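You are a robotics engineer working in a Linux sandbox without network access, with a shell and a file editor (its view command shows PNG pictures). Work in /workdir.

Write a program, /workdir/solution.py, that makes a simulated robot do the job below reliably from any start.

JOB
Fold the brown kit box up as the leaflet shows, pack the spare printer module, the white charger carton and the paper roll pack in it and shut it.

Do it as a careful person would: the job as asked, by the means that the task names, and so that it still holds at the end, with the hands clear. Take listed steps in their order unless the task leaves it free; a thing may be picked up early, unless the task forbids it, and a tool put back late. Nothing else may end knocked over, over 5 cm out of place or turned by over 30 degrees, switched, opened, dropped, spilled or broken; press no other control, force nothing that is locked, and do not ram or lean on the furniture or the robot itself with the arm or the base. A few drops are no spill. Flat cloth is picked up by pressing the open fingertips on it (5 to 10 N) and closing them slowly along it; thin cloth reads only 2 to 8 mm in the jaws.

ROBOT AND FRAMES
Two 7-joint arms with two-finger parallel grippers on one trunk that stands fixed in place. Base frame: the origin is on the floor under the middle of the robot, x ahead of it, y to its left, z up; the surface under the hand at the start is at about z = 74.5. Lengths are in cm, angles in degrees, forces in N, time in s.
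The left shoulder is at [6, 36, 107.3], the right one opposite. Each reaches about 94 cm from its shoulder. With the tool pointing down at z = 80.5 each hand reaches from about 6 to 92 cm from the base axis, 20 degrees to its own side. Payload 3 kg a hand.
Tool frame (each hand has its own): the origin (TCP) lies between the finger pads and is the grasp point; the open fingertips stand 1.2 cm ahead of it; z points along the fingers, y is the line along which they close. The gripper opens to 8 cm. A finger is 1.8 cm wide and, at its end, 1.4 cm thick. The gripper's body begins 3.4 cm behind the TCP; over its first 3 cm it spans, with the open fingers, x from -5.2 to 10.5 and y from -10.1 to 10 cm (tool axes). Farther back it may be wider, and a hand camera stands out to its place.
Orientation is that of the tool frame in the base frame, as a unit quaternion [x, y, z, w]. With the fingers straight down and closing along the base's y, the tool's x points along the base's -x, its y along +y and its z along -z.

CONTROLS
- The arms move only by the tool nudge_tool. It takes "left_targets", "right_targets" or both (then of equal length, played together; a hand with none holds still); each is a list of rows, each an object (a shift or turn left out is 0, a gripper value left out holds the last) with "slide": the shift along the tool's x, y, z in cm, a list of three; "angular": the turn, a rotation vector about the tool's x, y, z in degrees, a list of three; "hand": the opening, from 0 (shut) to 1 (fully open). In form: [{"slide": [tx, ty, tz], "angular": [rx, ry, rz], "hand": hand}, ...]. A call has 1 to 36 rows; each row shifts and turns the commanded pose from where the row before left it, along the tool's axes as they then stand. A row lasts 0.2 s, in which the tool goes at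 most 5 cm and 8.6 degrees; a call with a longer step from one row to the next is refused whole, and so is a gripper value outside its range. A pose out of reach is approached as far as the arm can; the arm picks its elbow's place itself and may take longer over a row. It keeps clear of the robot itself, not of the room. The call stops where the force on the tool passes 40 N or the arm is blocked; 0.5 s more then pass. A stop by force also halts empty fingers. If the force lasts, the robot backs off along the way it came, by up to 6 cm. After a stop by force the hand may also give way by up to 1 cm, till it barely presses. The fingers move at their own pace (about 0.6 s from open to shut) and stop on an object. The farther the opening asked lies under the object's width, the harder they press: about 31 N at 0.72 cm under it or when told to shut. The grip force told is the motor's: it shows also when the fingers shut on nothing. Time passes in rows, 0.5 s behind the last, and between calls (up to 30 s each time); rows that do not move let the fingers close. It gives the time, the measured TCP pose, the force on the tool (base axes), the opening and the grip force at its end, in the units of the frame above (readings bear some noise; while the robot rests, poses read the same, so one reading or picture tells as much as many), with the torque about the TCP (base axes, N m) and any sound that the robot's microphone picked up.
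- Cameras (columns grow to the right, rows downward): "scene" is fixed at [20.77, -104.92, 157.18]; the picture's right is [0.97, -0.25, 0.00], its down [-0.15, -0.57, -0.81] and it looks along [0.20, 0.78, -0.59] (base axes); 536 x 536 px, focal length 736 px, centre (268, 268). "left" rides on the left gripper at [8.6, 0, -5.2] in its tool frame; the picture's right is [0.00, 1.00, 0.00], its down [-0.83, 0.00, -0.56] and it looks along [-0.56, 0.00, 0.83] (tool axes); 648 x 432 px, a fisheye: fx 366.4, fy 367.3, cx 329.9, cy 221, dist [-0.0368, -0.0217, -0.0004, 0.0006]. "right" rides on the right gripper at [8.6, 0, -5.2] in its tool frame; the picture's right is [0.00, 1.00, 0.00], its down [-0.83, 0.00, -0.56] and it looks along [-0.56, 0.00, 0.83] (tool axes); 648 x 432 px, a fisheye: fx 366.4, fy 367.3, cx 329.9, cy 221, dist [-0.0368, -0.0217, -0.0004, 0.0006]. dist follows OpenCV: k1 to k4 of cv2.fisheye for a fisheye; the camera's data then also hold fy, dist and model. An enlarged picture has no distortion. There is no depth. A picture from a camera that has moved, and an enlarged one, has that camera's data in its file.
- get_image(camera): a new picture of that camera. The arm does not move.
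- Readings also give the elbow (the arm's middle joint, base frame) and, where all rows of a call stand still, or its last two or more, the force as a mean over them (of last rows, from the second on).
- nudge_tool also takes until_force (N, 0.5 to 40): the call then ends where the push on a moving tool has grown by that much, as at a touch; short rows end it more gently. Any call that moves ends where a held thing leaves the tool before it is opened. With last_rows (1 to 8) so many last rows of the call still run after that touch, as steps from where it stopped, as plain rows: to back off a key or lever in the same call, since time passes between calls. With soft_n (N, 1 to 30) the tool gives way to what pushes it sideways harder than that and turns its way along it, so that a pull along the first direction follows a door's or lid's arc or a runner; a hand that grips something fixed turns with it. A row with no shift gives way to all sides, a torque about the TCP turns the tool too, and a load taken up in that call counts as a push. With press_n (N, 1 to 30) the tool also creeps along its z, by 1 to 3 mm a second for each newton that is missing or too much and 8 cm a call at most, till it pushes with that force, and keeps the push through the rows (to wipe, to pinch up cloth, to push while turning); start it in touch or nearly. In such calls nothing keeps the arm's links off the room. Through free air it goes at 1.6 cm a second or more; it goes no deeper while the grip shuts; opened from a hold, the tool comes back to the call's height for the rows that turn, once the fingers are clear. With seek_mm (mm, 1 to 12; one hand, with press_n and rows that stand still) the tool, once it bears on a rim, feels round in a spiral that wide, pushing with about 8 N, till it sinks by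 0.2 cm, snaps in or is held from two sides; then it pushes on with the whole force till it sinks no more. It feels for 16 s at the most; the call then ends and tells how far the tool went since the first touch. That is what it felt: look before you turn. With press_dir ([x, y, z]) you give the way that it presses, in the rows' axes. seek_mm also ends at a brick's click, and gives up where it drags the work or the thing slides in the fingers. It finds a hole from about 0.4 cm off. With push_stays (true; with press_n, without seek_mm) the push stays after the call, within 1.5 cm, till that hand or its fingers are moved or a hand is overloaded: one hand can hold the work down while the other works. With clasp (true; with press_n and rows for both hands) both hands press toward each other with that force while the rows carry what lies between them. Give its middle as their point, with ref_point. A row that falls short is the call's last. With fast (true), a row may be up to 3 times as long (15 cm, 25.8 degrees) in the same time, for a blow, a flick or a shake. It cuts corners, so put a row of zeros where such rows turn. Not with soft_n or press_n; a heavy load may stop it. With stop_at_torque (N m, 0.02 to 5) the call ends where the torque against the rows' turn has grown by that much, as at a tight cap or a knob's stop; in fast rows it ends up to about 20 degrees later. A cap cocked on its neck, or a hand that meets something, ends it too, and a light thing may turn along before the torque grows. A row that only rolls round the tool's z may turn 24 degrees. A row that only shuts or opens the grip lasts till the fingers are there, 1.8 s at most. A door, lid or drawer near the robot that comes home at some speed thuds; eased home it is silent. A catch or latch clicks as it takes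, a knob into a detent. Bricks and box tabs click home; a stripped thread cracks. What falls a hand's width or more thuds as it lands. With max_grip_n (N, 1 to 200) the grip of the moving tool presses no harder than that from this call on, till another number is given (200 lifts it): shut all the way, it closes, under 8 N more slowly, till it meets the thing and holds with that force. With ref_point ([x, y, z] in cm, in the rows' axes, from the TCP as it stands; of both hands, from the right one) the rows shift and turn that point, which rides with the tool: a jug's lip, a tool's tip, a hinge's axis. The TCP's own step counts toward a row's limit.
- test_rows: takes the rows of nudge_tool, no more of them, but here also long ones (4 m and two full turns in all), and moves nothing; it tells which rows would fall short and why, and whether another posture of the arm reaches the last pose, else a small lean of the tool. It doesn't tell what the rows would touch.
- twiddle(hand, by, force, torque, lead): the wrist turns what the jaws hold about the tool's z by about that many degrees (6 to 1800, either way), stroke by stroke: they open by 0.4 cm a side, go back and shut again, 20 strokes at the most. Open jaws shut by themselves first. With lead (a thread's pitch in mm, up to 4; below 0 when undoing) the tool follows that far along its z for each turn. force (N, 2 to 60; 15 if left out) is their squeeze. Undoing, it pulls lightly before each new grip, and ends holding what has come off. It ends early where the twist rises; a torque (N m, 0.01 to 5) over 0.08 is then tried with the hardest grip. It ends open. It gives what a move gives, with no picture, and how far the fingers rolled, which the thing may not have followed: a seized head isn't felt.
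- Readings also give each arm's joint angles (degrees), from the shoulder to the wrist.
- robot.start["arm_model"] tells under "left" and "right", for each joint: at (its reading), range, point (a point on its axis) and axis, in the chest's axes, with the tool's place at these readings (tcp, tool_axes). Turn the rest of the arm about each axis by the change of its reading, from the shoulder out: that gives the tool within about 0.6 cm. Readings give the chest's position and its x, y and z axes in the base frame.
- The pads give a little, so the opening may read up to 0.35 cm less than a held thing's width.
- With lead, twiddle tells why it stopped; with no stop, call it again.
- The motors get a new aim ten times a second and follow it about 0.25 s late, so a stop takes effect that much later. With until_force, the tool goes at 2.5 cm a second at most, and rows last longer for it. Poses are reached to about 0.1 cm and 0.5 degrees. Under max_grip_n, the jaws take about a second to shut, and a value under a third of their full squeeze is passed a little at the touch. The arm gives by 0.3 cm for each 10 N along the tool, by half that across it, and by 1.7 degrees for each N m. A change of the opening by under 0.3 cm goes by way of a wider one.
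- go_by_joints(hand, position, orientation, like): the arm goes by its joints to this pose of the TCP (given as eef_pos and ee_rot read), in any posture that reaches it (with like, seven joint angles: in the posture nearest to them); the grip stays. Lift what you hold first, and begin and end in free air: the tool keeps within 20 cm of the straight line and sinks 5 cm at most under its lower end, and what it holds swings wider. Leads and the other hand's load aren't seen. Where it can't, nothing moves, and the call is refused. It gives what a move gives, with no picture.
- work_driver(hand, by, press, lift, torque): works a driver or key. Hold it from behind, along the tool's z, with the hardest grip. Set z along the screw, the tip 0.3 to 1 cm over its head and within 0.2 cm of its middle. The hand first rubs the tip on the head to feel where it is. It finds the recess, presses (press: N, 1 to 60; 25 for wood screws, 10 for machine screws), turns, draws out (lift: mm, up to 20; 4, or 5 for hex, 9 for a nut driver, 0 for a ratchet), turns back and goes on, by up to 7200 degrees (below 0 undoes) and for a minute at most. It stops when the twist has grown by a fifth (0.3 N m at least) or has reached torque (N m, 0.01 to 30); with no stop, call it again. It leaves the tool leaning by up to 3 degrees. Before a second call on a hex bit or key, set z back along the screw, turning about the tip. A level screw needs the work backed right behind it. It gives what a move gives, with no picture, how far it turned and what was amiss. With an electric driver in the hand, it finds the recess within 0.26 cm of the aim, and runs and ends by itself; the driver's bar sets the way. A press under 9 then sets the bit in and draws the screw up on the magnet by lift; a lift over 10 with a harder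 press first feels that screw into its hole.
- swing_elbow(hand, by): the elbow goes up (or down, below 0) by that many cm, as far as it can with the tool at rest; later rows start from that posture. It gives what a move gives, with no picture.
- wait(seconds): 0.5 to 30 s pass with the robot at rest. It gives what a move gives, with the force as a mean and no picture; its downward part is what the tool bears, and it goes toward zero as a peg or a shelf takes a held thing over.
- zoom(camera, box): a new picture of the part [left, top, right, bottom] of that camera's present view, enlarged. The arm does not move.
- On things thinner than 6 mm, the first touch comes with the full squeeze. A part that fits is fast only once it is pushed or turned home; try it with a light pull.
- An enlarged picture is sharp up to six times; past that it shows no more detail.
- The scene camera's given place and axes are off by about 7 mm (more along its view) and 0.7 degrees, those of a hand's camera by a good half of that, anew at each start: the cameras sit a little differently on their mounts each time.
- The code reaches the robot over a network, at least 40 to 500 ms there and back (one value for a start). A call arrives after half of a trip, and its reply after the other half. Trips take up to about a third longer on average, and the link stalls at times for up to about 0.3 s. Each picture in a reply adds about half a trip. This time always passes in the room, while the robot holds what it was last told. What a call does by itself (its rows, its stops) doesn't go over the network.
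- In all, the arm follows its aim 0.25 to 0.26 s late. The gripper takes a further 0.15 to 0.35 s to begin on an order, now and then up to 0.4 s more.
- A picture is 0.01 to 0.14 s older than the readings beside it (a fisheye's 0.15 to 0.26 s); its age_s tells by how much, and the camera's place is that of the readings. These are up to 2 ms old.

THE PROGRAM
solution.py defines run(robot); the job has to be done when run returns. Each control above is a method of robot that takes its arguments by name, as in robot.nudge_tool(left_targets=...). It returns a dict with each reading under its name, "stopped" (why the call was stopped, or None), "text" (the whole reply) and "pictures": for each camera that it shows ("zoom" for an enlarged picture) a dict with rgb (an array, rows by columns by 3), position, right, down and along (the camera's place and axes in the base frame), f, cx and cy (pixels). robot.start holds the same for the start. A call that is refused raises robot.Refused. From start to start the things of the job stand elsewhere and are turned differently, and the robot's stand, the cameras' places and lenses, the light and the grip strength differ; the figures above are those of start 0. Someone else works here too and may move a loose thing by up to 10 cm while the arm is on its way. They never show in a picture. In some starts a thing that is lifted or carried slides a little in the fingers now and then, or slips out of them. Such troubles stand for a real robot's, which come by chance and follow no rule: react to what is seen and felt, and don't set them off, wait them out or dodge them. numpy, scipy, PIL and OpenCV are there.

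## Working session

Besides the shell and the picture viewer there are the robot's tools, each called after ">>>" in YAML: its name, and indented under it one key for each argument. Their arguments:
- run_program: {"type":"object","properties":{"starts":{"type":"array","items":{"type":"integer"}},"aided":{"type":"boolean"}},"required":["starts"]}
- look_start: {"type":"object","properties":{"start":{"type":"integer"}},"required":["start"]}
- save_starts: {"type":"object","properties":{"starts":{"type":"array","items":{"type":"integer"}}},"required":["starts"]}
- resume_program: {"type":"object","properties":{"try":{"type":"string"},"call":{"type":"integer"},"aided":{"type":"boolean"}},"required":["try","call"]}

Start 0 reads:
time: 0.0
left_eef_pos: [58.02, 37.59, 103.16]
left_ee_rot: [0.0, 1.0, 0.0, 0.0]
left_force: [0.6, 0.1, 0.0]
left_moment: [0.01, 0.0, 0.0]
left_opening: 7.98
left_gripper_force: 0.0
left_joint angles: [-1.6, -2.1, -0.1, 127.2, 0.0, 54.9, -1.7]
left_elbow: [13.04, 35.94, 139.15]
right_eef_pos: [60.99, -20.79, 107.26]
right_ee_rot: [0.0, 1.0, 0.0, 0.0]
right_force: [0.0, -0.4, 0.4]
right_moment: [0.0, 0.03, 0.02]
right_opening: 8.0
right_gripper_force: 0.0
right_joint angles: [10.4, 3.9, 5.2, 113.5, -0.4, 62.6, 15.8]
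right_elbow: [15.93, -33.39, 138.24]
chest position: [0.0, 0.02, 107.29]
chest axes: [[1.0, 0.0, 0.0], [0.0, 1.0, 0.0], [0.0, 0.0, 1.0]]
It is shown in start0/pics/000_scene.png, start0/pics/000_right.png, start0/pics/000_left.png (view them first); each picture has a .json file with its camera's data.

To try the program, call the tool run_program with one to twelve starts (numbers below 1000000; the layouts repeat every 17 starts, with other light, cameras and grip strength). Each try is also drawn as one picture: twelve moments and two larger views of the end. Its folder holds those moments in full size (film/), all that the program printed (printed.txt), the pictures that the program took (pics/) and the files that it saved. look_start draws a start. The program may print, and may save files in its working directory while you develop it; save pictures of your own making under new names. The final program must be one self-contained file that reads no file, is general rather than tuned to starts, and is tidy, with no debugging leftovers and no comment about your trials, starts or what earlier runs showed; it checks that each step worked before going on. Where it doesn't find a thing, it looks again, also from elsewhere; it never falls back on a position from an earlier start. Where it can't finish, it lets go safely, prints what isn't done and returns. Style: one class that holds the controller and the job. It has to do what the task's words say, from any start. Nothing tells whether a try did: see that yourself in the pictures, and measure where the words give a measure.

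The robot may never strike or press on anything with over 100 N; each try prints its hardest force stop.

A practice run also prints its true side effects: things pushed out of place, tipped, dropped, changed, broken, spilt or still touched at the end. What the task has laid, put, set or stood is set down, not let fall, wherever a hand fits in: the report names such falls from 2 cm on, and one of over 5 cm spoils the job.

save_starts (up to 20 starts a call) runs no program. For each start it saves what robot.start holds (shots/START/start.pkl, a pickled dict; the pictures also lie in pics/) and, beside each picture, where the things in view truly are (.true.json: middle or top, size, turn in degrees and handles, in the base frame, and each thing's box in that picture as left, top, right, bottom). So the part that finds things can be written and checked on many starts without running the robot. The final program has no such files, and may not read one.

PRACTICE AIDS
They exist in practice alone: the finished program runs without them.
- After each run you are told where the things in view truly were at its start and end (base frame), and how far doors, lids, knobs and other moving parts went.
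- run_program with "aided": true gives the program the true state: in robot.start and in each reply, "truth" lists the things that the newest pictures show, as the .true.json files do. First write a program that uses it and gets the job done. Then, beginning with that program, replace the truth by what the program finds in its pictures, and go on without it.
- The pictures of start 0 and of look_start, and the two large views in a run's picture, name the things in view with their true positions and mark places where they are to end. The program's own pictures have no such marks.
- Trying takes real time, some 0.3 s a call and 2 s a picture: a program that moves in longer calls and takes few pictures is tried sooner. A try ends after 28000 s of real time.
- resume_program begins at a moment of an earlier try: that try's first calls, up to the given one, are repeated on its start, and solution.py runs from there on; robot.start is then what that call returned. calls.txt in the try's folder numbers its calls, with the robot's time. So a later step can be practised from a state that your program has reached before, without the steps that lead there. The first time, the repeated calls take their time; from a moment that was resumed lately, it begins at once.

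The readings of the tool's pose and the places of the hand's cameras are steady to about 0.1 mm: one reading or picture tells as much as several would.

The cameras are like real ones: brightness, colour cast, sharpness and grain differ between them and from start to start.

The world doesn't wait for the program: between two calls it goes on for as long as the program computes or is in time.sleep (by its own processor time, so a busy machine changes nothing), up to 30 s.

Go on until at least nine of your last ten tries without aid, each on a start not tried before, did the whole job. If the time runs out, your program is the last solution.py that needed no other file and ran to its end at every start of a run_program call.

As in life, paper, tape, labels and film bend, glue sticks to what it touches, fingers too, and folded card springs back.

```bash
cd /workdir; ls -laR . | head -50; nproc; free -g; python3 --version
```

```text
.:
total 16
drwxr-xr-x  4 agent agent 4096 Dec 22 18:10 .
drwxr-xr-x 22 root  root  4096 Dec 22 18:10 ..
drwxr-xr-x  2 agent agent 4096 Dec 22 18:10 pics
drwxr-xr-x  3 agent agent 4096 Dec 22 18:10 start0

./pics:
total 8
drwxr-xr-x 2 agent agent 4096 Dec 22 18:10 .
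drwxr-xr-x 4 agent agent 4096 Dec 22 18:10 ..

./start0:
total 12
drwxr-xr-x 3 agent agent 4096 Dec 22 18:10 .
drwxr-xr-x 4 agent agent 4096 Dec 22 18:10 ..
drwxr-xr-x 2 agent agent 4096 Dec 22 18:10 pics

./start0/pics:
total 1116
drwxr-xr-x 2 agent agent   4096 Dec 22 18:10 .
drwxr-xr-x 3 agent agent   4096 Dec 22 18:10 ..
-rw-r--r-- 1 agent agent    270 Jan  1  1970 000_left.json
-rw-r--r-- 1 agent agent 313850 Jan  1  1970 000_left.png
-rw-r--r-- 1 agent agent    271 Jan  1  1970 000_right.json
-rw-r--r-- 1 agent agent 366574 Jan  1  1970 000_right.png
-rw-r--r-- 1 agent agent    196 Jan  1  1970 000_scene.json
-rw-r--r-- 1 agent agent 435024 Jan  1  1970 000_scene.png
2
               total        used        free      shared  buff/cache   available
Mem:               3           0           3           0           0           3
Swap:              0           0           0
Python 3.13.15
```

View /workdir/start0/pics/000_scene.png

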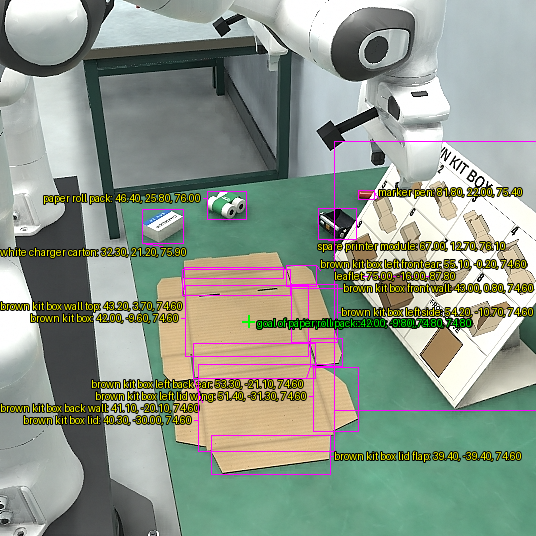

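View /workdir/start0/pics/000_right.png

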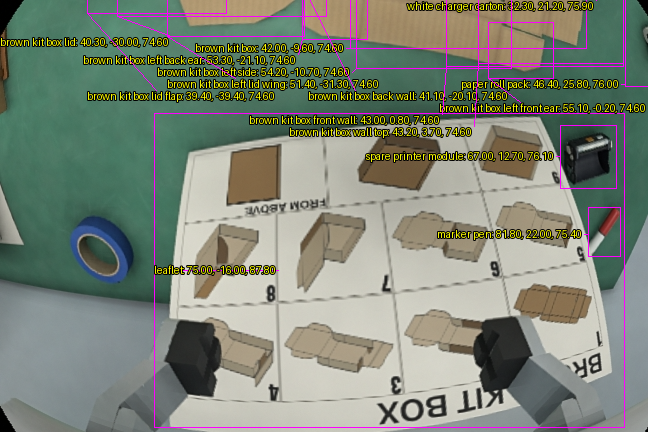

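View /workdir/start0/pics/000_left.png

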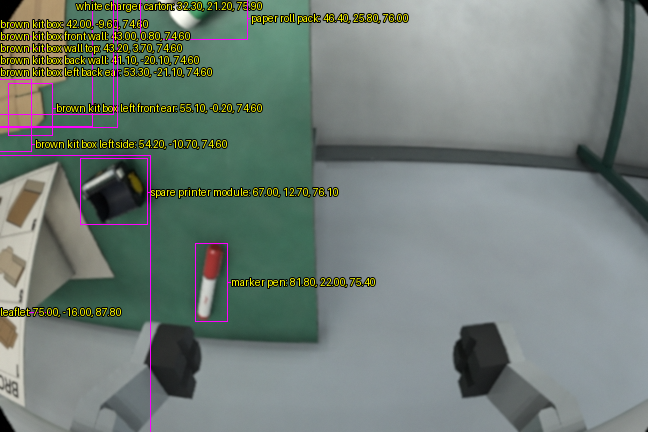

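>>> save_starts:
  starts: [0,1,2,3,4,5,6,7,8,9,10,11,12,13,14,15,16]

```text
shots/0: start.pkl, pics/000_scene.true.json, pics/000_right.true.json, pics/000_left.true.json
shots/1: start.pkl, pics/000_scene.true.json, pics/000_right.true.json, pics/000_left.true.json
shots/2: start.pkl, pics/000_scene.true.json, pics/000_right.true.json, pics/000_left.true.json
shots/3: start.pkl, pics/000_scene.true.json, pics/000_right.true.json, pics/000_left.true.json
shots/4: start.pkl, pics/000_scene.true.json, pics/000_right.true.json, pics/000_left.true.json
shots/5: start.pkl, pics/000_scene.true.json, pics/000_right.true.json, pics/000_left.true.json
shots/6: start.pkl, pics/000_scene.true.json, pics/000_right.true.json, pics/000_left.true.json
shots/7: start.pkl, pics/000_scene.true.json, pics/000_right.true.json, pics/000_left.true.json
shots/8: start.pkl, pics/000_scene.true.json, pics/000_right.true.json, pics/000_left.true.json
shots/9: start.pkl, pics/000_scene.true.json, pics/000_right.true.json, pics/000_left.true.json
shots/10: start.pkl, pics/000_scene.true.json, pics/000_right.true.json, pics/000_left.true.json
shots/11: start.pkl, pics/000_scene.true.json, pics/000_right.true.json, pics/000_left.true.json
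shots/12: start.pkl, pics/000_scene.true.json, pics/000_right.true.json, pics/000_left.true.json
shots/13: start.pkl, pics/000_scene.true.json, pics/000_right.true.json, pics/000_left.true.json
shots/14: start.pkl, pics/000_scene.true.json, pics/000_right.true.json, pics/000_left.true.json
shots/15: start.pkl, pics/000_scene.true.json, pics/000_right.true.json, pics/000_left.true.json
shots/16: start.pkl, pics/000_scene.true.json, pics/000_right.true.json, pics/000_left.true.json
```

```bash
cd /workdir; cat start0/pics/*.json; python3 -c "import numpy, scipy, cv2, PIL; print(numpy.__version__, scipy.__version__, cv2.__version__, PIL.__version__)"; pip list 2>/dev/null
```

```text
{"position": [49.45, 37.57, 108.48], "right": [-0.0012, 1.0, -0.0005], "down": [0.8272, 0.0012, 0.562], "along": [0.562, 0.0003, -0.8272], "f": 366.4, "cx": 329.9, "cy": 221.0, "fy": 367.3, "dist": [-0.0368, -0.0217, -0.0004, 0.0006], "model": "fisheye", "age_s": 0.209}{"position": [52.31, -20.78, 112.5], "right": [-0.0012, 1.0, -0.0001], "down": [0.8272, 0.0011, 0.5619], "along": [0.5619, 0.0006, -0.8272], "f": 366.4, "cx": 329.9, "cy": 221.0, "fy": 367.3, "dist": [-0.0368, -0.0217, -0.0004, 0.0006], "model": "fisheye", "age_s": 0.22}{"position": [20.77, -104.92, 157.18], "right": [0.9682, -0.25, 0.0], "down": [-0.1472, -0.5698, -0.8085], "along": [0.2021, 0.7828, -0.5885], "f": 736.3, "cx": 268.0, "cy": 268.0, "age_s": 0.107}2.3.5 1.16.1 4.12.0 12.3.0
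```

```bash
cd /workdir; ls -R shots/0; cat shots/0/pics/000_scene.true.json; python3 -c "
import pickle
s=pickle.load(open('shots/0/start.pkl','rb'))
for k,v in s.items():
    if k=='pictures':
        for c,p in v.items(): print(c,{a:(b if a!='rgb' else b.shape) for a,b in p.items()})
    else: print(k,repr(v))
"
```

```text
shots/0:
pics
start.pkl

shots/0/pics:
000_left.json
000_left.png
000_left.true.json
000_right.json
000_right.png
000_right.true.json
000_scene.json
000_scene.png
000_scene.true.json
{"time_s": 0.0, "things": [{"name": "brown kit box", "centre": [42.0, -9.6, 74.6], "size": [19.3, 15.8, 0.3], "yaw": 175.0, "tilt": 0, "foot_top_z": [74.5, 74.8], "box": [185, 285, 308, 356]}, {"name": "spare printer module", "centre": [67.0, 12.7, 76.1], "size": [7.1, 5.6, 3.2], "yaw": 109.0, "tilt": 0, "foot_top_z": [74.5, 77.7], "box": [318, 208, 356, 239]}, {"name": "brown kit box inside", "top": [42.0, -9.8, 74.8], "size": [16.6, 12.1], "yaw": 175.0}, {"name": "white charger carton", "centre": [32.3, 21.2, 75.9], "size": [7.0, 4.5, 2.8], "yaw": -143.0, "tilt": 0, "foot_top_z": [74.5, 77.3], "box": [142, 209, 183, 243]}, {"name": "paper roll pack", "centre": [46.4, 25.8, 76.0], "size": [5.7, 6.0, 3.0], "yaw": 125.0, "tilt": 0, "foot_top_z": [74.5, 77.5], "box": [207, 191, 246, 219]}, {"name": "leaflet", "centre": [75.0, -16.0, 87.8], "size": [42.0, 19.3, 26.5], "yaw": -83.0, "tilt": 0, "foot_top_z": [74.5, 101.0], "box": [334, 141, 536, 410]}, {"name": "brown kit box left back ear", "centre": [53.3, -21.1, 74.6], "handles": [[52.1, -23.2, 74.6]], "moves": "turns", "axis": [-1.0, 0.09, 0.0], "pivot": [53.6, -18.2, 74.6], "now": 0.0, "shut_open": [90.0, 0.0], "box": [310, 338, 342, 366]}, {"name": "brown kit box left side", "centre": [54.2, -10.7, 74.6], "moves": "turns",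 "axis": [-0.09, -1.0, 0.0], "pivot": [51.7, -10.5, 74.6], "now": 0.0, "shut_open": [90.0, 0.0], "box": [291, 284, 337, 342]}, {"name": "brown kit box left lid wing", "centre": [51.4, -31.3, 74.6], "handles": [[52.8, -32.6, 74.6]], "moves": "turns", "axis": [-0.09, -1.0, 0.0], "pivot": [49.4, -30.8, 74.6], "now": 0.0, "shut_open": [90.0, 0.0], "box": [313, 367, 358, 431]}, {"name": "brown kit box back wall", "centre": [41.1, -20.1, 74.6], "moves": "turns", "axis": [-1.0, 0.09, 0.0], "pivot": [41.4, -17.5, 74.6], "now": -0.0, "shut_open": [90.0, 0.0], "box": [193, 343, 315, 378]}, {"name": "brown kit box left front ear", "centre": [55.1, -0.2, 74.6], "handles": [[54.3, 2.1, 74.6]], "moves": "turns", "axis": [1.0, -0.09, 0.0], "pivot": [54.9, -3.2, 74.6], "now": -0.0, "shut_open": [90.0, 0.0], "box": [286, 265, 316, 286]}, {"name": "marker pen", "centre": [81.8, 22.0, 75.4], "size": [13.5, 2.0, 1.8], "yaw": 160.0, "tilt": 0, "foot_top_z": [74.5, 76.3], "box": [358, 190, 374, 199]}, {"name": "brown kit box lid", "centre": [40.3, -30.0, 74.6], "moves": "turns", "axis": [-1.0, 0.09, 0.0], "pivot": [40.9, -22.6, 74.6], "now": 0.0, "shut_open": [90.0, 0.0], "box": [198, 364, 334, 451]}, {"name": "brown kit box front wall", "centre": [43.0, 0.8, 74.6], "moves": "turns", "axis": [1.0, -0.09, 0.0], "pivot": [42.7, -1.8, 74.6], "now": -0.0, "shut_open": [90.0, 0.0], "box": [182, 269, 290, 295]}, {"name": "brown kit box lid flap", "centre": [39.4, -39.4, 74.6], "handles": [[39.3, -40.8, 74.6]], "moves": "turns", "axis": [-1.0, 0.09, 0.0], "pivot": [39.6, -37.3, 74.6], "now": 0.0, "shut_open": [90.0, 0.0], "box": [211, 435, 330, 474]}, {"name": "brown kit box wall top", "centre": [43.2, 3.7, 74.6], "moves": "turns", "axis": [1.0, -0.09, 0.0], "pivot": [43.2, 3.3, 74.6], "now": -0.0,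 "shut_open": [90.0, 0.0], "box": [184, 267, 283, 278]}]}stopped None
text 'time: 0.0\nleft_eef_pos: [58.02, 37.59, 103.16]\nleft_ee_rot: [0.0, 1.0, 0.0, 0.0]\nleft_force: [0.6, 0.1, 0.0]\nleft_moment: [0.01, 0.0, 0.0]\nleft_opening: 7.98\nleft_gripper_force: 0.0\nleft_joint angles: [-1.6, -2.1, -0.1, 127.2, 0.0, 54.9, -1.7]\nleft_elbow: [13.04, 35.94, 139.15]\nright_eef_pos: [60.99, -20.79, 107.26]\nright_ee_rot: [0.0, 1.0, 0.0, 0.0]\nright_force: [0.0, -0.4, 0.4]\nright_moment: [0.0, 0.03, 0.02]\nright_opening: 8.0\nright_gripper_force: 0.0\nright_joint angles: [10.4, 3.9, 5.2, 113.5, -0.4, 62.6, 15.8]\nright_elbow: [15.93, -33.39, 138.24]\nchest position: [0.0, 0.02, 107.29]\nchest axes: [[1.0, 0.0, 0.0], [0.0, 1.0, 0.0], [0.0, 0.0, 1.0]]'
time 0.0
left_eef_pos [58.02, 37.59, 103.16]
left_ee_rot [0.0, 1.0, 0.0, 0.0]
left_force [0.6, 0.1, 0.0]
left_moment [0.01, 0.0, 0.0]
left_opening 7.98
left_gripper_force 0.0
left_joint angles [-1.6, -2.1, -0.1, 127.2, 0.0, 54.9, -1.7]
left_elbow [13.04, 35.94, 139.15]
right_eef_pos [60.99, -20.79, 107.26]
right_ee_rot [0.0, 1.0, 0.0, 0.0]
right_force [0.0, -0.4, 0.4]
right_moment [0.0, 0.03, 0.02]
right_opening 8.0
right_gripper_force 0.0
right_joint angles [10.4, 3.9, 5.2, 113.5, -0.4, 62.6, 15.8]
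right_elbow [15.93, -33.39, 138.24]
chest position [0.0, 0.02, 107.29]
chest axes [[1.0, 0.0, 0.0], [0.0, 1.0, 0.0], [0.0, 0.0, 1.0]]
scene {'position': array([  20.77, -104.92,  157.18]), 'right': array([ 0.9682, -0.25  ,  0.    ]), 'down': array([-0.1472, -0.5698, -0.8085]), 'along': array([ 0.2021,  0.7828, -0.5885]), 'f': 736.3, 'cx': 268.0, 'cy': 268.0, 'age_s': 0.107, 'rgb': (536, 536, 3)}
right {'position': array([ 52.31, -20.78, 112.5 ]), 'right': array([-1.2e-03,  1.0e+00, -1.0e-04]), 'down': array([0.8272, 0.0011, 0.5619]), 'along': array([ 5.619e-01,  6.000e-04, -8.272e-01]), 'f': 366.4, 'cx': 329.9, 'cy': 221.0, 'fy': 367.3, 'dist': array([-0.0368, -0.0217, -0.0004,  0.0006]), 'model': 'fisheye', 'age_s': 0.22, 'rgb': (432, 648, 3)}
left {'position': array([ 49.45,  37.57, 108.48]), 'right': array([-1.2e-03,  1.0e+00, -5.0e-04]), 'down': array([0.8272, 0.0012, 0.562 ]), 'along': array([ 5.620e-01,  3.000e-04, -8.272e-01]), 'f': 366.4, 'cx': 329.9, 'cy': 221.0, 'fy': 367.3, 'dist': array([-0.0368, -0.0217, -0.0004,  0.0006]), 'model': 'fisheye', 'age_s': 0.209, 'rgb': (432, 648, 3)}
arm_model {'left': {'at': [-1.64, -2.1, -0.12, 127.19, -0.01, 54.91, -1.75], 'range': [[-164.0, 164.0], [-99.0, 99.0], [-164.0, 164.0], [6.0, 174.0], [-164.0, 164.0], [-33.0, 179.0], [-209.0, 119.0]], 'point': [[6.0, 36.0, 0.0], [6.0, 36.0, 0.0], [4.85, 35.97, 31.58], [13.09, 36.22, 31.88], [49.23, 37.32, 16.55], [49.23, 37.32, 16.55], [58.03, 37.59, 5.85]], 'axis': [[0.0, 0.0, -1.0], [-0.0285, 0.9996, 0.0], [0.0365, 0.001, -0.9993], [-0.0306, 0.9995, -0.0001], [-0.8178, -0.025, 0.575], [-0.0305, 0.9995, 0.0], [0.0001, 0.0, 1.0]], 'slides': [False, False, False, False, False, False, False], 'tcp': [58.02, 37.59, -4.15], 'tool_axes': [[-1.0, 0.0, 0.0001], [0.0, 1.0, 0.0], [-0.0001,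 0.0, -1.0]]}, 'right': {'at': [10.43, 3.87, 5.16, 113.51, -0.39, 62.64, 15.75], 'range': [[-164.0, 164.0], [-99.0, 99.0], [-164.0, 164.0], [6.0, 174.0], [-164.0, 164.0], [-33.0, 179.0], [-209.0, 119.0]], 'point': [[6.0, -36.0, 0.0], [6.0, -36.0, 0.0], [8.1, -35.61, 31.53], [16.02, -33.4, 30.97], [52.51, -23.16, 20.65], [52.51, -23.16, 20.65], [60.98, -20.77, 9.95]], 'axis': [[0.0, 0.0, 1.0], [-0.1811, 0.9835, 0.0], [0.0663, 0.0122, 0.9977], [-0.2686, 0.9632, 0.0061], [0.8548, 0.2412, -0.4596], [-0.2716, 0.9624, 0.0], [0.0, 0.0, -1.0]], 'slides': [False, False, False, False, False, False, False], 'tcp': [60.98, -20.77, -0.05], 'tool_axes': [[-1.0, -0.0001, 0.0], [-0.0001, 1.0, 0.0], [0.0, 0.0, -1.0]]}}
```

```bash
cd /workdir; python3 -c "
import cv2, numpy as np
ims=[cv2.imread(f'shots/{i}/pics/000_scene.png') for i in range(17)]
for k in range(2):
    sel=ims[k*9:k*9+9]
    while len(sel)<9: sel.append(np.zeros_like(ims[0]))
    sel=[cv2.resize(s,(536,536)) for s in sel]
    cv2.imwrite(f'pics/scenes{k}.png',np.vstack([np.hstack(sel[r*3:r*3+3]) for r in range(3)]))
print([i.shape for i in ims])
"
```

```text
[(536, 536, 3), (536, 536, 3), (536, 536, 3), (536, 536, 3), (536, 536, 3), (536, 536, 3), (536, 536, 3), (536, 536, 3), (536, 536, 3), (536, 536, 3), (536, 536, 3), (536, 536, 3), (536, 536, 3), (536, 536, 3), (536, 536, 3), (536, 536, 3), (536, 536, 3)]
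```

View /workdir/pics/scenes0.png

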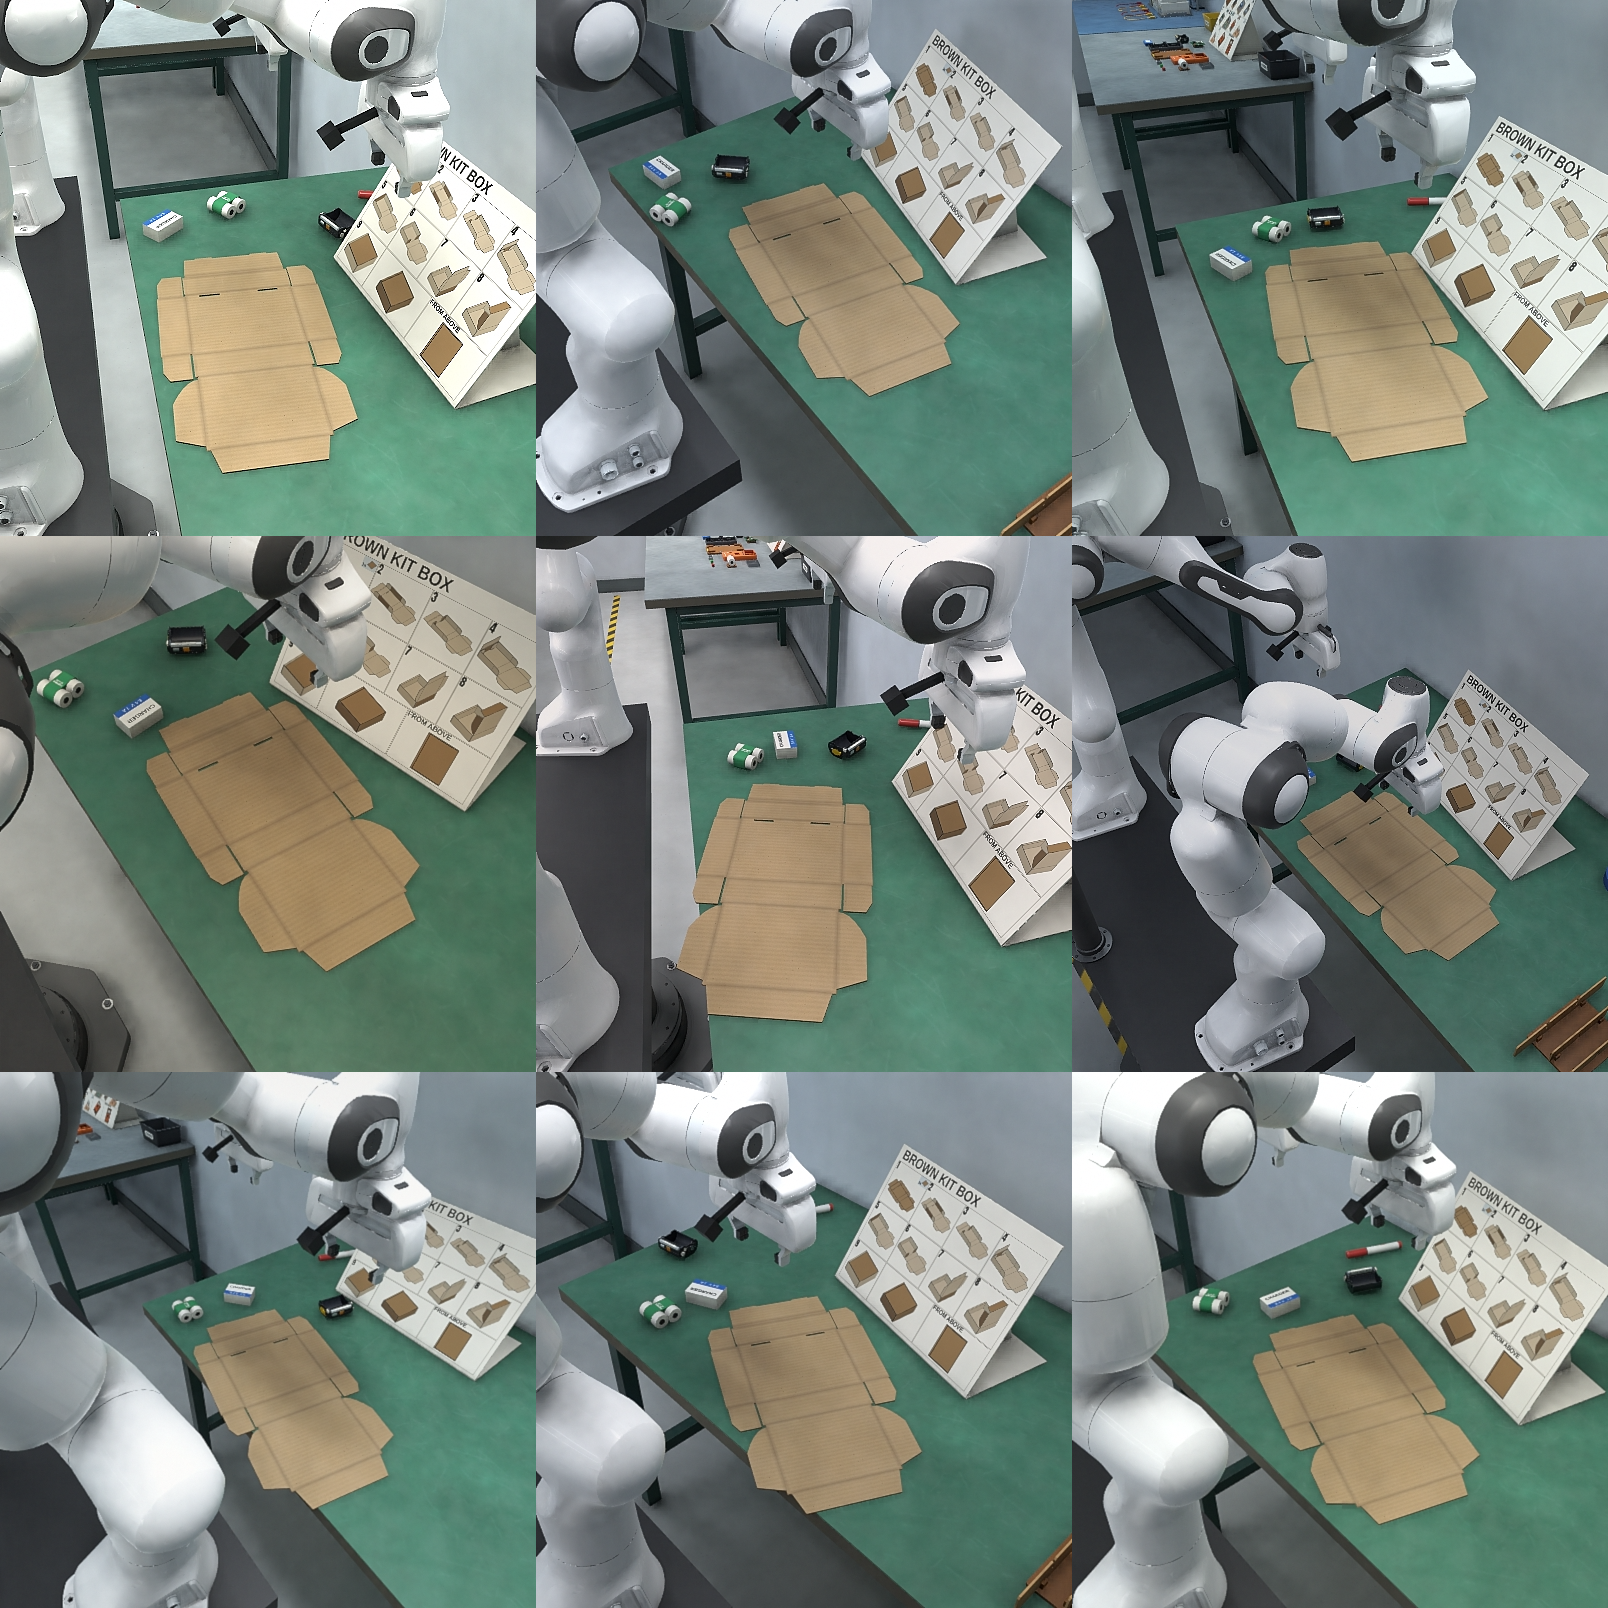

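View /workdir/pics/scenes1.png

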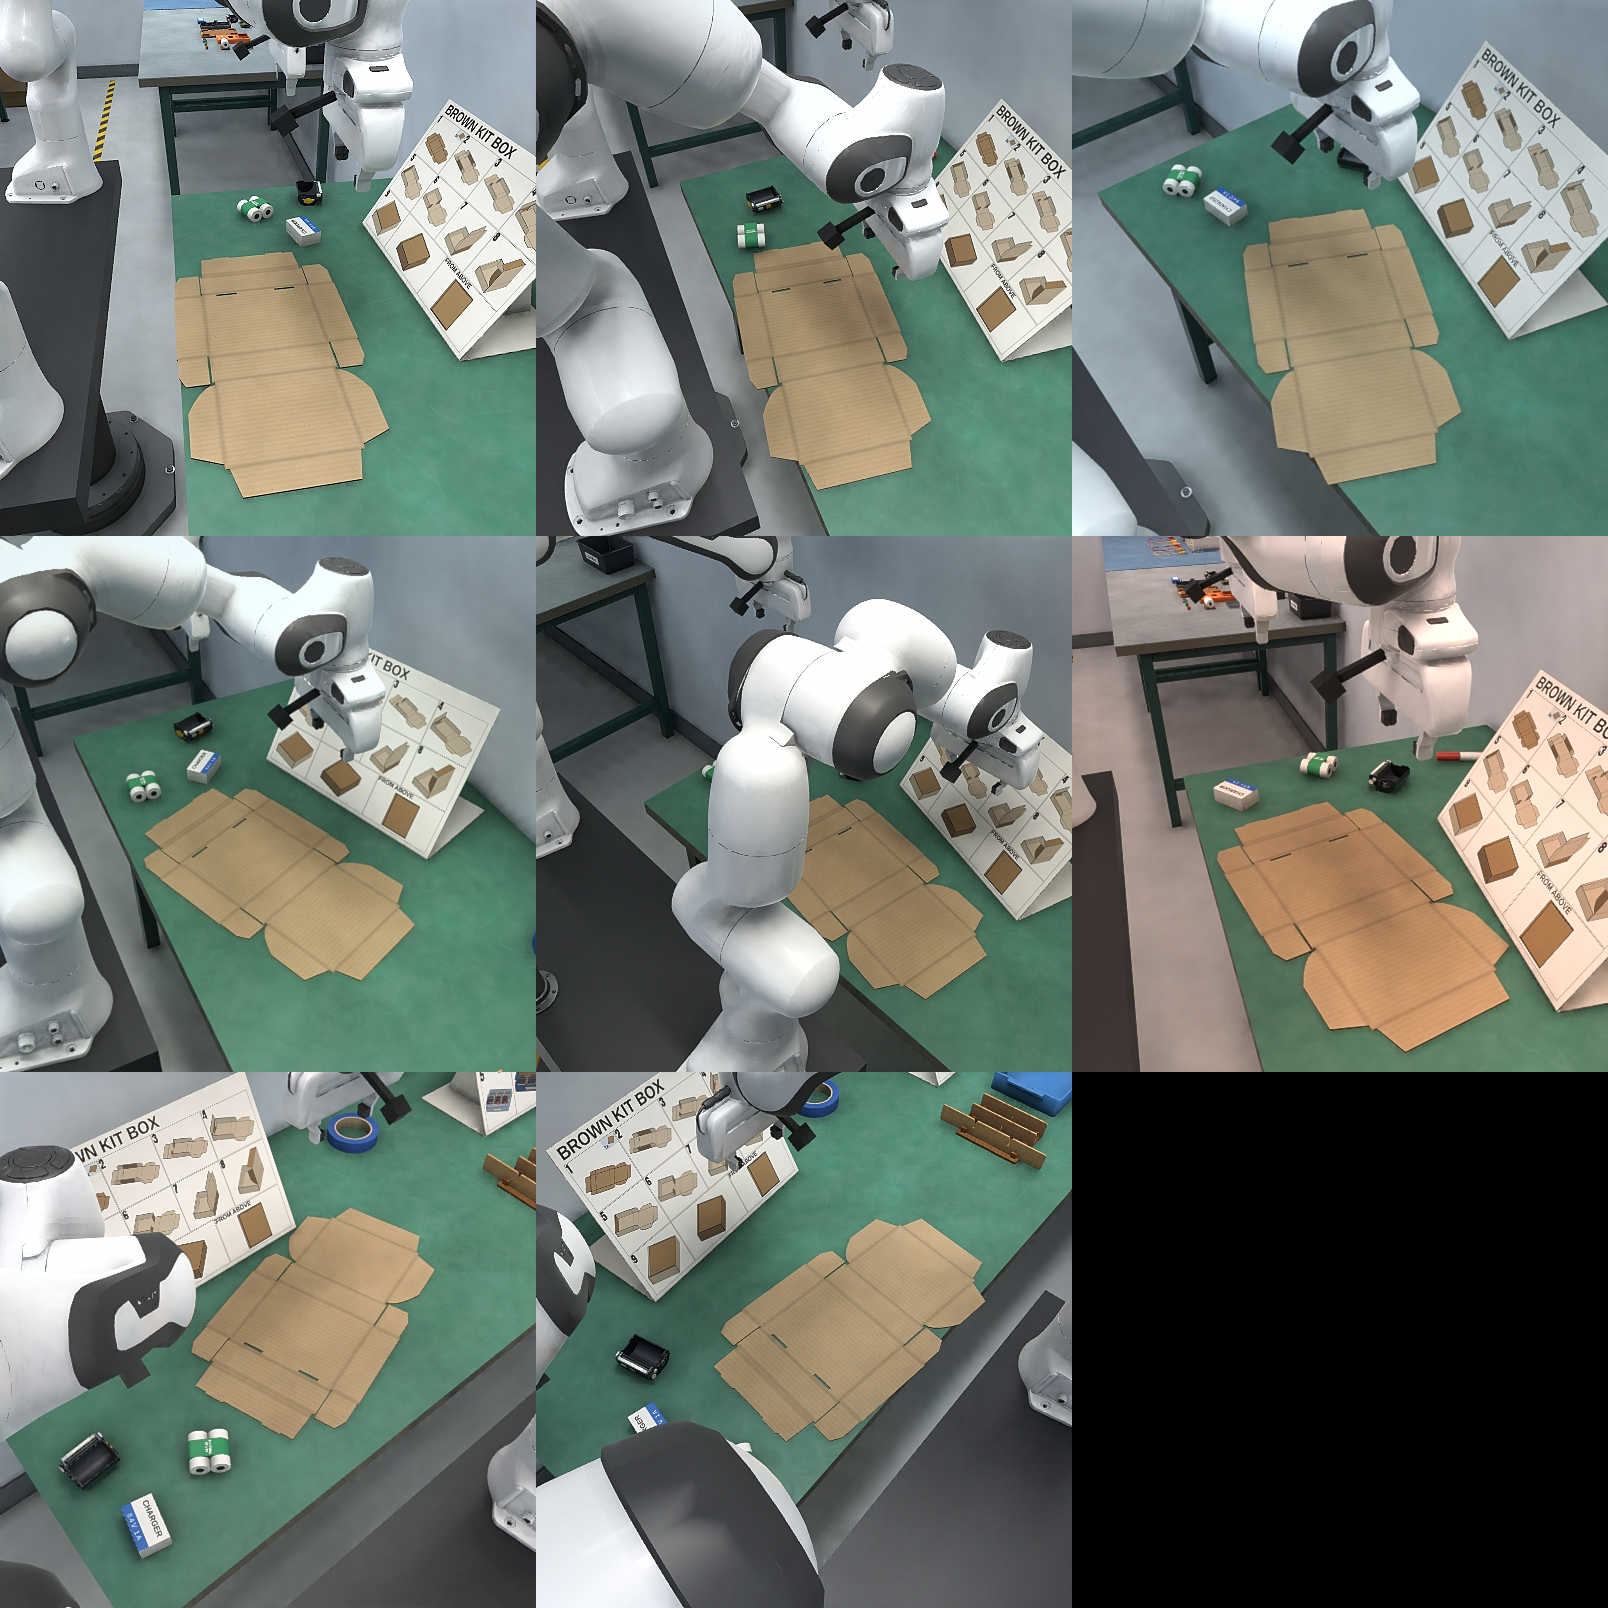

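```bash
cd /workdir; python3 -c "
import json,pickle
for i in range(17):
    T={}
    for c in ['scene','left','right']:
        for t in json.load(open(f'shots/{i}/pics/000_{c}.true.json'))['things']: T[t['name']]=t
    s=pickle.load(open(f'shots/{i}/start.pkl','rb'))
    print(i, s['left_eef_pos'],s['right_eef_pos'], s['chest position'], s['pictures']['scene']['position'])
    for n,t in T.items():
        if 'size' in t and 'centre' in t: print('   ',n[:14],t['centre'],t['size'],t['yaw'],end=';')
    print()
"
```

```text
0 [58.02, 37.59, 103.16] [60.99, -20.79, 107.26] [0.0, 0.02, 107.29] [  20.77 -104.92  157.18]
    brown kit box [42.0, -9.6, 74.6] [19.3, 15.8, 0.3] 175.0;    spare printer  [67.0, 12.7, 76.1] [7.1, 5.6, 3.2] 109.0;    white charger  [32.3, 21.2, 75.9] [7.0, 4.5, 2.8] -143.0;    paper roll pac [46.4, 25.8, 76.0] [5.7, 6.0, 3.0] 125.0;    leaflet [75.0, -16.0, 87.8] [42.0, 19.3, 26.5] -83.0;    marker pen [81.8, 22.0, 75.4] [13.5, 2.0, 1.8] 160.0;
1 [64.79, 20.83, 107.85] [52.0, -24.23, 102.27] [-0.01, 0.0, 107.3] [  -8.03 -101.92  170.93]
    brown kit box [51.8, -21.7, 74.6] [19.3, 15.8, 0.3] 170.0;    spare printer  [50.4, 9.1, 76.1] [7.1, 5.6, 3.2] 137.0;    white charger  [37.9, 16.3, 75.9] [7.0, 4.5, 2.8] -82.0;    paper roll pac [33.8, 4.7, 76.0] [5.7, 6.0, 3.0] -156.0;
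2 [57.34, 22.78, 104.06] [50.45, -24.13, 103.7] [0.0, 0.01, 107.3] [ 15.29 -81.67 132.26]
    brown kit box [48.6, -14.1, 74.6] [19.3, 15.8, 0.3] 167.0;    spare printer  [54.5, 13.3, 76.1] [7.1, 5.6, 3.2] 167.0;    white charger  [31.6, 4.3, 75.9] [7.0, 4.5, 2.8] 112.0;    paper roll pac [42.6, 13.5, 76.0] [5.7, 6.0, 3.0] -54.0;    leaflet [73.0, -26.8, 87.8] [42.0, 19.3, 26.5] -95.0;
3 [53.98, 40.26, 104.17] [63.87, -13.58, 103.53] [0.01, -0.01, 107.31] [ 26.31 -60.51 158.36]
    brown kit box [60.0, -9.9, 74.6] [19.3, 15.8, 0.3] 175.0;    spare printer  [67.6, 24.9, 76.1] [7.1, 5.6, 3.2] 148.0;    white charger  [50.9, 13.4, 75.9] [7.0, 4.5, 2.8] -171.0;    paper roll pac [42.6, 27.2, 76.0] [5.7, 6.0, 3.0] 110.0;    leaflet [88.6, -10.7, 87.8] [42.0, 19.3, 26.5] -78.0;
4 [57.54, 31.0, 105.4] [63.31, -21.66, 100.74] [0.01, 0.0, 107.31] [ 28.5  -80.52 140.59]
    brown kit box [41.2, -12.5, 74.6] [19.3, 15.8, 0.3] 163.0;    spare printer  [60.2, 15.9, 76.1] [7.1, 5.6, 3.2] -143.0;    white charger  [46.8, 19.5, 75.9] [7.0, 4.5, 2.8] 86.0;    paper roll pac [37.7, 16.5, 76.0] [5.7, 6.0, 3.0] -37.0;    leaflet [76.4, -18.3, 87.8] [42.0, 19.3, 26.5] -87.0;    marker pen [81.8, 22.0, 75.4] [13.5, 2.0, 1.8] 160.0;
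5 [54.51, 19.74, 104.97] [46.9, -22.85, 99.74] [0.01, 0.02, 107.28] [ -24.85 -100.47  207.85]
    brown kit box [48.4, -15.5, 74.6] [19.3, 15.8, 0.3] -179.0;    spare printer  [61.4, 11.8, 76.1] [7.1, 5.6, 3.2] -77.0;    white charger  [47.5, 15.0, 75.9] [7.0, 4.5, 2.8] 87.0;    paper roll pac [49.7, 26.7, 76.0] [5.7, 6.0, 3.0] 41.0;
6 [63.18, 26.34, 100.65] [47.4, -27.02, 107.7] [0.0, 0.0, 107.3] [  2.55 -66.06 143.69]
    brown kit box [43.1, -12.7, 74.6] [19.3, 15.8, 0.3] 168.0;    spare printer  [67.7, -6.2, 76.1] [7.1, 5.6, 3.2] 168.0;    white charger  [51.5, 12.8, 75.9] [7.0, 4.5, 2.8] -51.0;    paper roll pac [37.4, 15.2, 76.0] [5.7, 6.0, 3.0] -96.0;    marker pen [86.8, 12.0, 75.4] [13.5, 2.0, 1.8] 160.0;
7 [63.78, 18.88, 106.85] [47.29, -20.49, 103.94] [0.01, 0.0, 107.29] [-12.09 -92.85 163.51]
    brown kit box [55.0, -20.4, 74.6] [19.3, 15.8, 0.3] 153.0;    spare printer  [61.0, 24.9, 76.1] [7.1, 5.6, 3.2] 99.0;    white charger  [54.7, 6.5, 75.9] [7.0, 4.5, 2.8] 115.0;    paper roll pac [44.6, 7.9, 76.0] [5.7, 6.0, 3.0] 88.0;
8 [62.56, 18.45, 104.37] [60.0, -22.4, 105.43] [0.0, 0.0, 107.32] [-13.7  -96.46 164.79]
    brown kit box [52.4, -18.3, 74.6] [19.3, 15.8, 0.3] 161.0;    spare printer  [75.4, 2.8, 76.1] [7.1, 5.6, 3.2] -22.0;    white charger  [57.1, 8.4, 75.9] [7.0, 4.5, 2.8] -5.0;    paper roll pac [46.5, 18.2, 76.0] [5.7, 6.0, 3.0] 124.0;    leaflet [81.8, -28.6, 87.8] [42.0, 19.3, 26.5] -104.0;
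9 [56.25, 21.66, 101.25] [55.41, -26.62, 104.9] [0.0, -0.01, 107.31] [ 33.78 -89.24 135.87]
    brown kit box [44.1, -21.1, 74.6] [19.3, 15.8, 0.3] -180.0;    spare printer  [61.7, 18.9, 76.1] [7.1, 5.6, 3.2] -98.0;    white charger  [56.8, 3.1, 75.9] [7.0, 4.5, 2.8] 105.0;    paper roll pac [48.2, 13.7, 76.0] [5.7, 6.0, 3.0] 115.0;    leaflet [81.3, -14.9, 87.8] [42.0, 19.3, 26.5] -87.0;
10 [62.71, 14.61, 107.08] [46.02, -28.31, 98.25] [-0.0, -0.02, 107.29] [ 13.28 -73.29 154.85]
    brown kit box [38.9, -19.4, 74.6] [19.3, 15.8, 0.3] 170.0;    spare printer  [40.9, 14.5, 76.1] [7.1, 5.6, 3.2] -178.0;    white charger  [68.3, 12.6, 75.9] [7.0, 4.5, 2.8] -122.0;    paper roll pac [34.3, 4.5, 76.0] [5.7, 6.0, 3.0] 163.0;
11 [48.6, 25.38, 102.68] [55.61, -20.25, 104.65] [-0.0, -0.0, 107.31] [ 14.37 -68.08 155.89]
    brown kit box [55.3, -18.0, 74.6] [19.3, 15.8, 0.3] 152.0;    spare printer  [79.8, 5.6, 76.1] [7.1, 5.6, 3.2] -58.0;    white charger  [51.5, 10.4, 75.9] [7.0, 4.5, 2.8] 99.0;    paper roll pac [48.8, 21.8, 76.0] [5.7, 6.0, 3.0] 40.0;
12 [49.21, 19.73, 100.12] [56.37, -27.05, 103.44] [0.01, 0.02, 107.28] [   6.22 -106.86  173.09]
    brown kit box [44.4, -19.6, 74.6] [19.3, 15.8, 0.3] -159.0;    spare printer  [49.7, 20.7, 76.1] [7.1, 5.6, 3.2] -163.0;    white charger  [46.7, 6.9, 75.9] [7.0, 4.5, 2.8] 42.0;    paper roll pac [33.2, 6.4, 76.0] [5.7, 6.0, 3.0] -97.0;    leaflet [76.0, -12.1, 87.8] [42.0, 19.3, 26.5] -71.0;
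13 [63.24, 22.63, 106.31] [61.43, -33.52, 98.02] [-0.01, 0.0, 107.29] [-23.62 -75.36 179.58]
    brown kit box [44.2, -18.6, 74.6] [19.3, 15.8, 0.3] 171.0;    spare printer  [66.5, -0.6, 76.1] [7.1, 5.6, 3.2] 25.0;    white charger  [46.8, 7.3, 75.9] [7.0, 4.5, 2.8] 166.0;    paper roll pac [42.3, 20.1, 76.0] [5.7, 6.0, 3.0] -91.0;    leaflet [72.5, -34.2, 87.8] [42.0, 19.3, 26.5] -108.0;    marker pen [81.8, 12.0, 75.4] [13.5, 2.0, 1.8] 160.0;
14 [45.21, 32.4, 104.99] [52.84, -11.26, 103.7] [-0.0, -0.0, 107.3] [ 24.38 -68.45 132.92]
    brown kit box [47.6, 1.4, 74.6] [19.3, 15.8, 0.3] -171.0;    spare printer  [67.2, 23.3, 76.1] [7.1, 5.6, 3.2] 39.0;    white charger  [38.1, 27.8, 75.9] [7.0, 4.5, 2.8] 126.0;    paper roll pac [56.1, 33.1, 76.0] [5.7, 6.0, 3.0] 138.0;    leaflet [76.5, -13.4, 87.8] [42.0, 19.3, 26.5] -98.0;
15 [48.04, 6.62, 99.51] [56.09, -39.48, 107.29] [0.0, 0.01, 107.29] [  0.2   20.31 163.77]
    brown kit box [48.7, -27.6, 74.6] [19.3, 15.8, 0.3] -161.0;    spare printer  [49.4, 13.0, 76.1] [7.1, 5.6, 3.2] -84.0;    white charger  [36.3, 11.8, 75.9] [7.0, 4.5, 2.8] 168.0;    paper roll pac [39.9, -1.5, 76.0] [5.7, 6.0, 3.0] 148.0;
16 [57.64, 24.96, 99.3] [61.08, -22.17, 99.42] [-0.01, 0.0, 107.31] [  8.06  27.84 161.19]
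    brown kit box [39.3, -15.5, 74.6] [19.3, 15.8, 0.3] 174.0;    spare printer  [59.7, 8.9, 76.1] [7.1, 5.6, 3.2] 13.0;    white charger  [48.9, 16.4, 75.9] [7.0, 4.5, 2.8] -13.0;    paper roll pac [35.0, 12.3, 76.0] [5.7, 6.0, 3.0] 149.0;    leaflet [78.5, -20.7, 87.8] [42.0, 19.3, 26.5] -86.0;    marker pen [81.8, 17.0, 75.4] [13.5, 2.0, 1.8] 160.0;
```

```bash
cd /workdir; cat > solution.py <<'EOF'
import numpy as np, json
from scipy.spatial.transform import Rotation as Rot
from PIL import Image
def run(robot):
    print([m for m in dir(robot) if not m.startswith('_')])
    for t in robot.start['truth']: print(t)
    # leaflet from scene
    r=robot.zoom(camera='scene',box=[0,0,300,230])
    print(r['text']); print({k:v for k,v in r['pictures']['zoom'].items() if k!='rgb'}, r['pictures']['zoom']['rgb'].shape)
    for box in ([170,200,400,400],[380,180,610,400],[170,100,400,300],[380,100,610,300]):
        r=robot.zoom(camera='right',box=box)
    print(r['text']); print({k:v for k,v in r['pictures']['zoom'].items() if k!='rgb'}, r['pictures']['zoom']['rgb'].shape)
    r=robot.nudge_tool(right_targets=[{'slide':[4,0,0]}]*3)
    print(r['text']); print(r.keys()); print(r['pictures'].keys())
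    for t in r['truth']: print(t)
EOF
```

```text
(no output)
```

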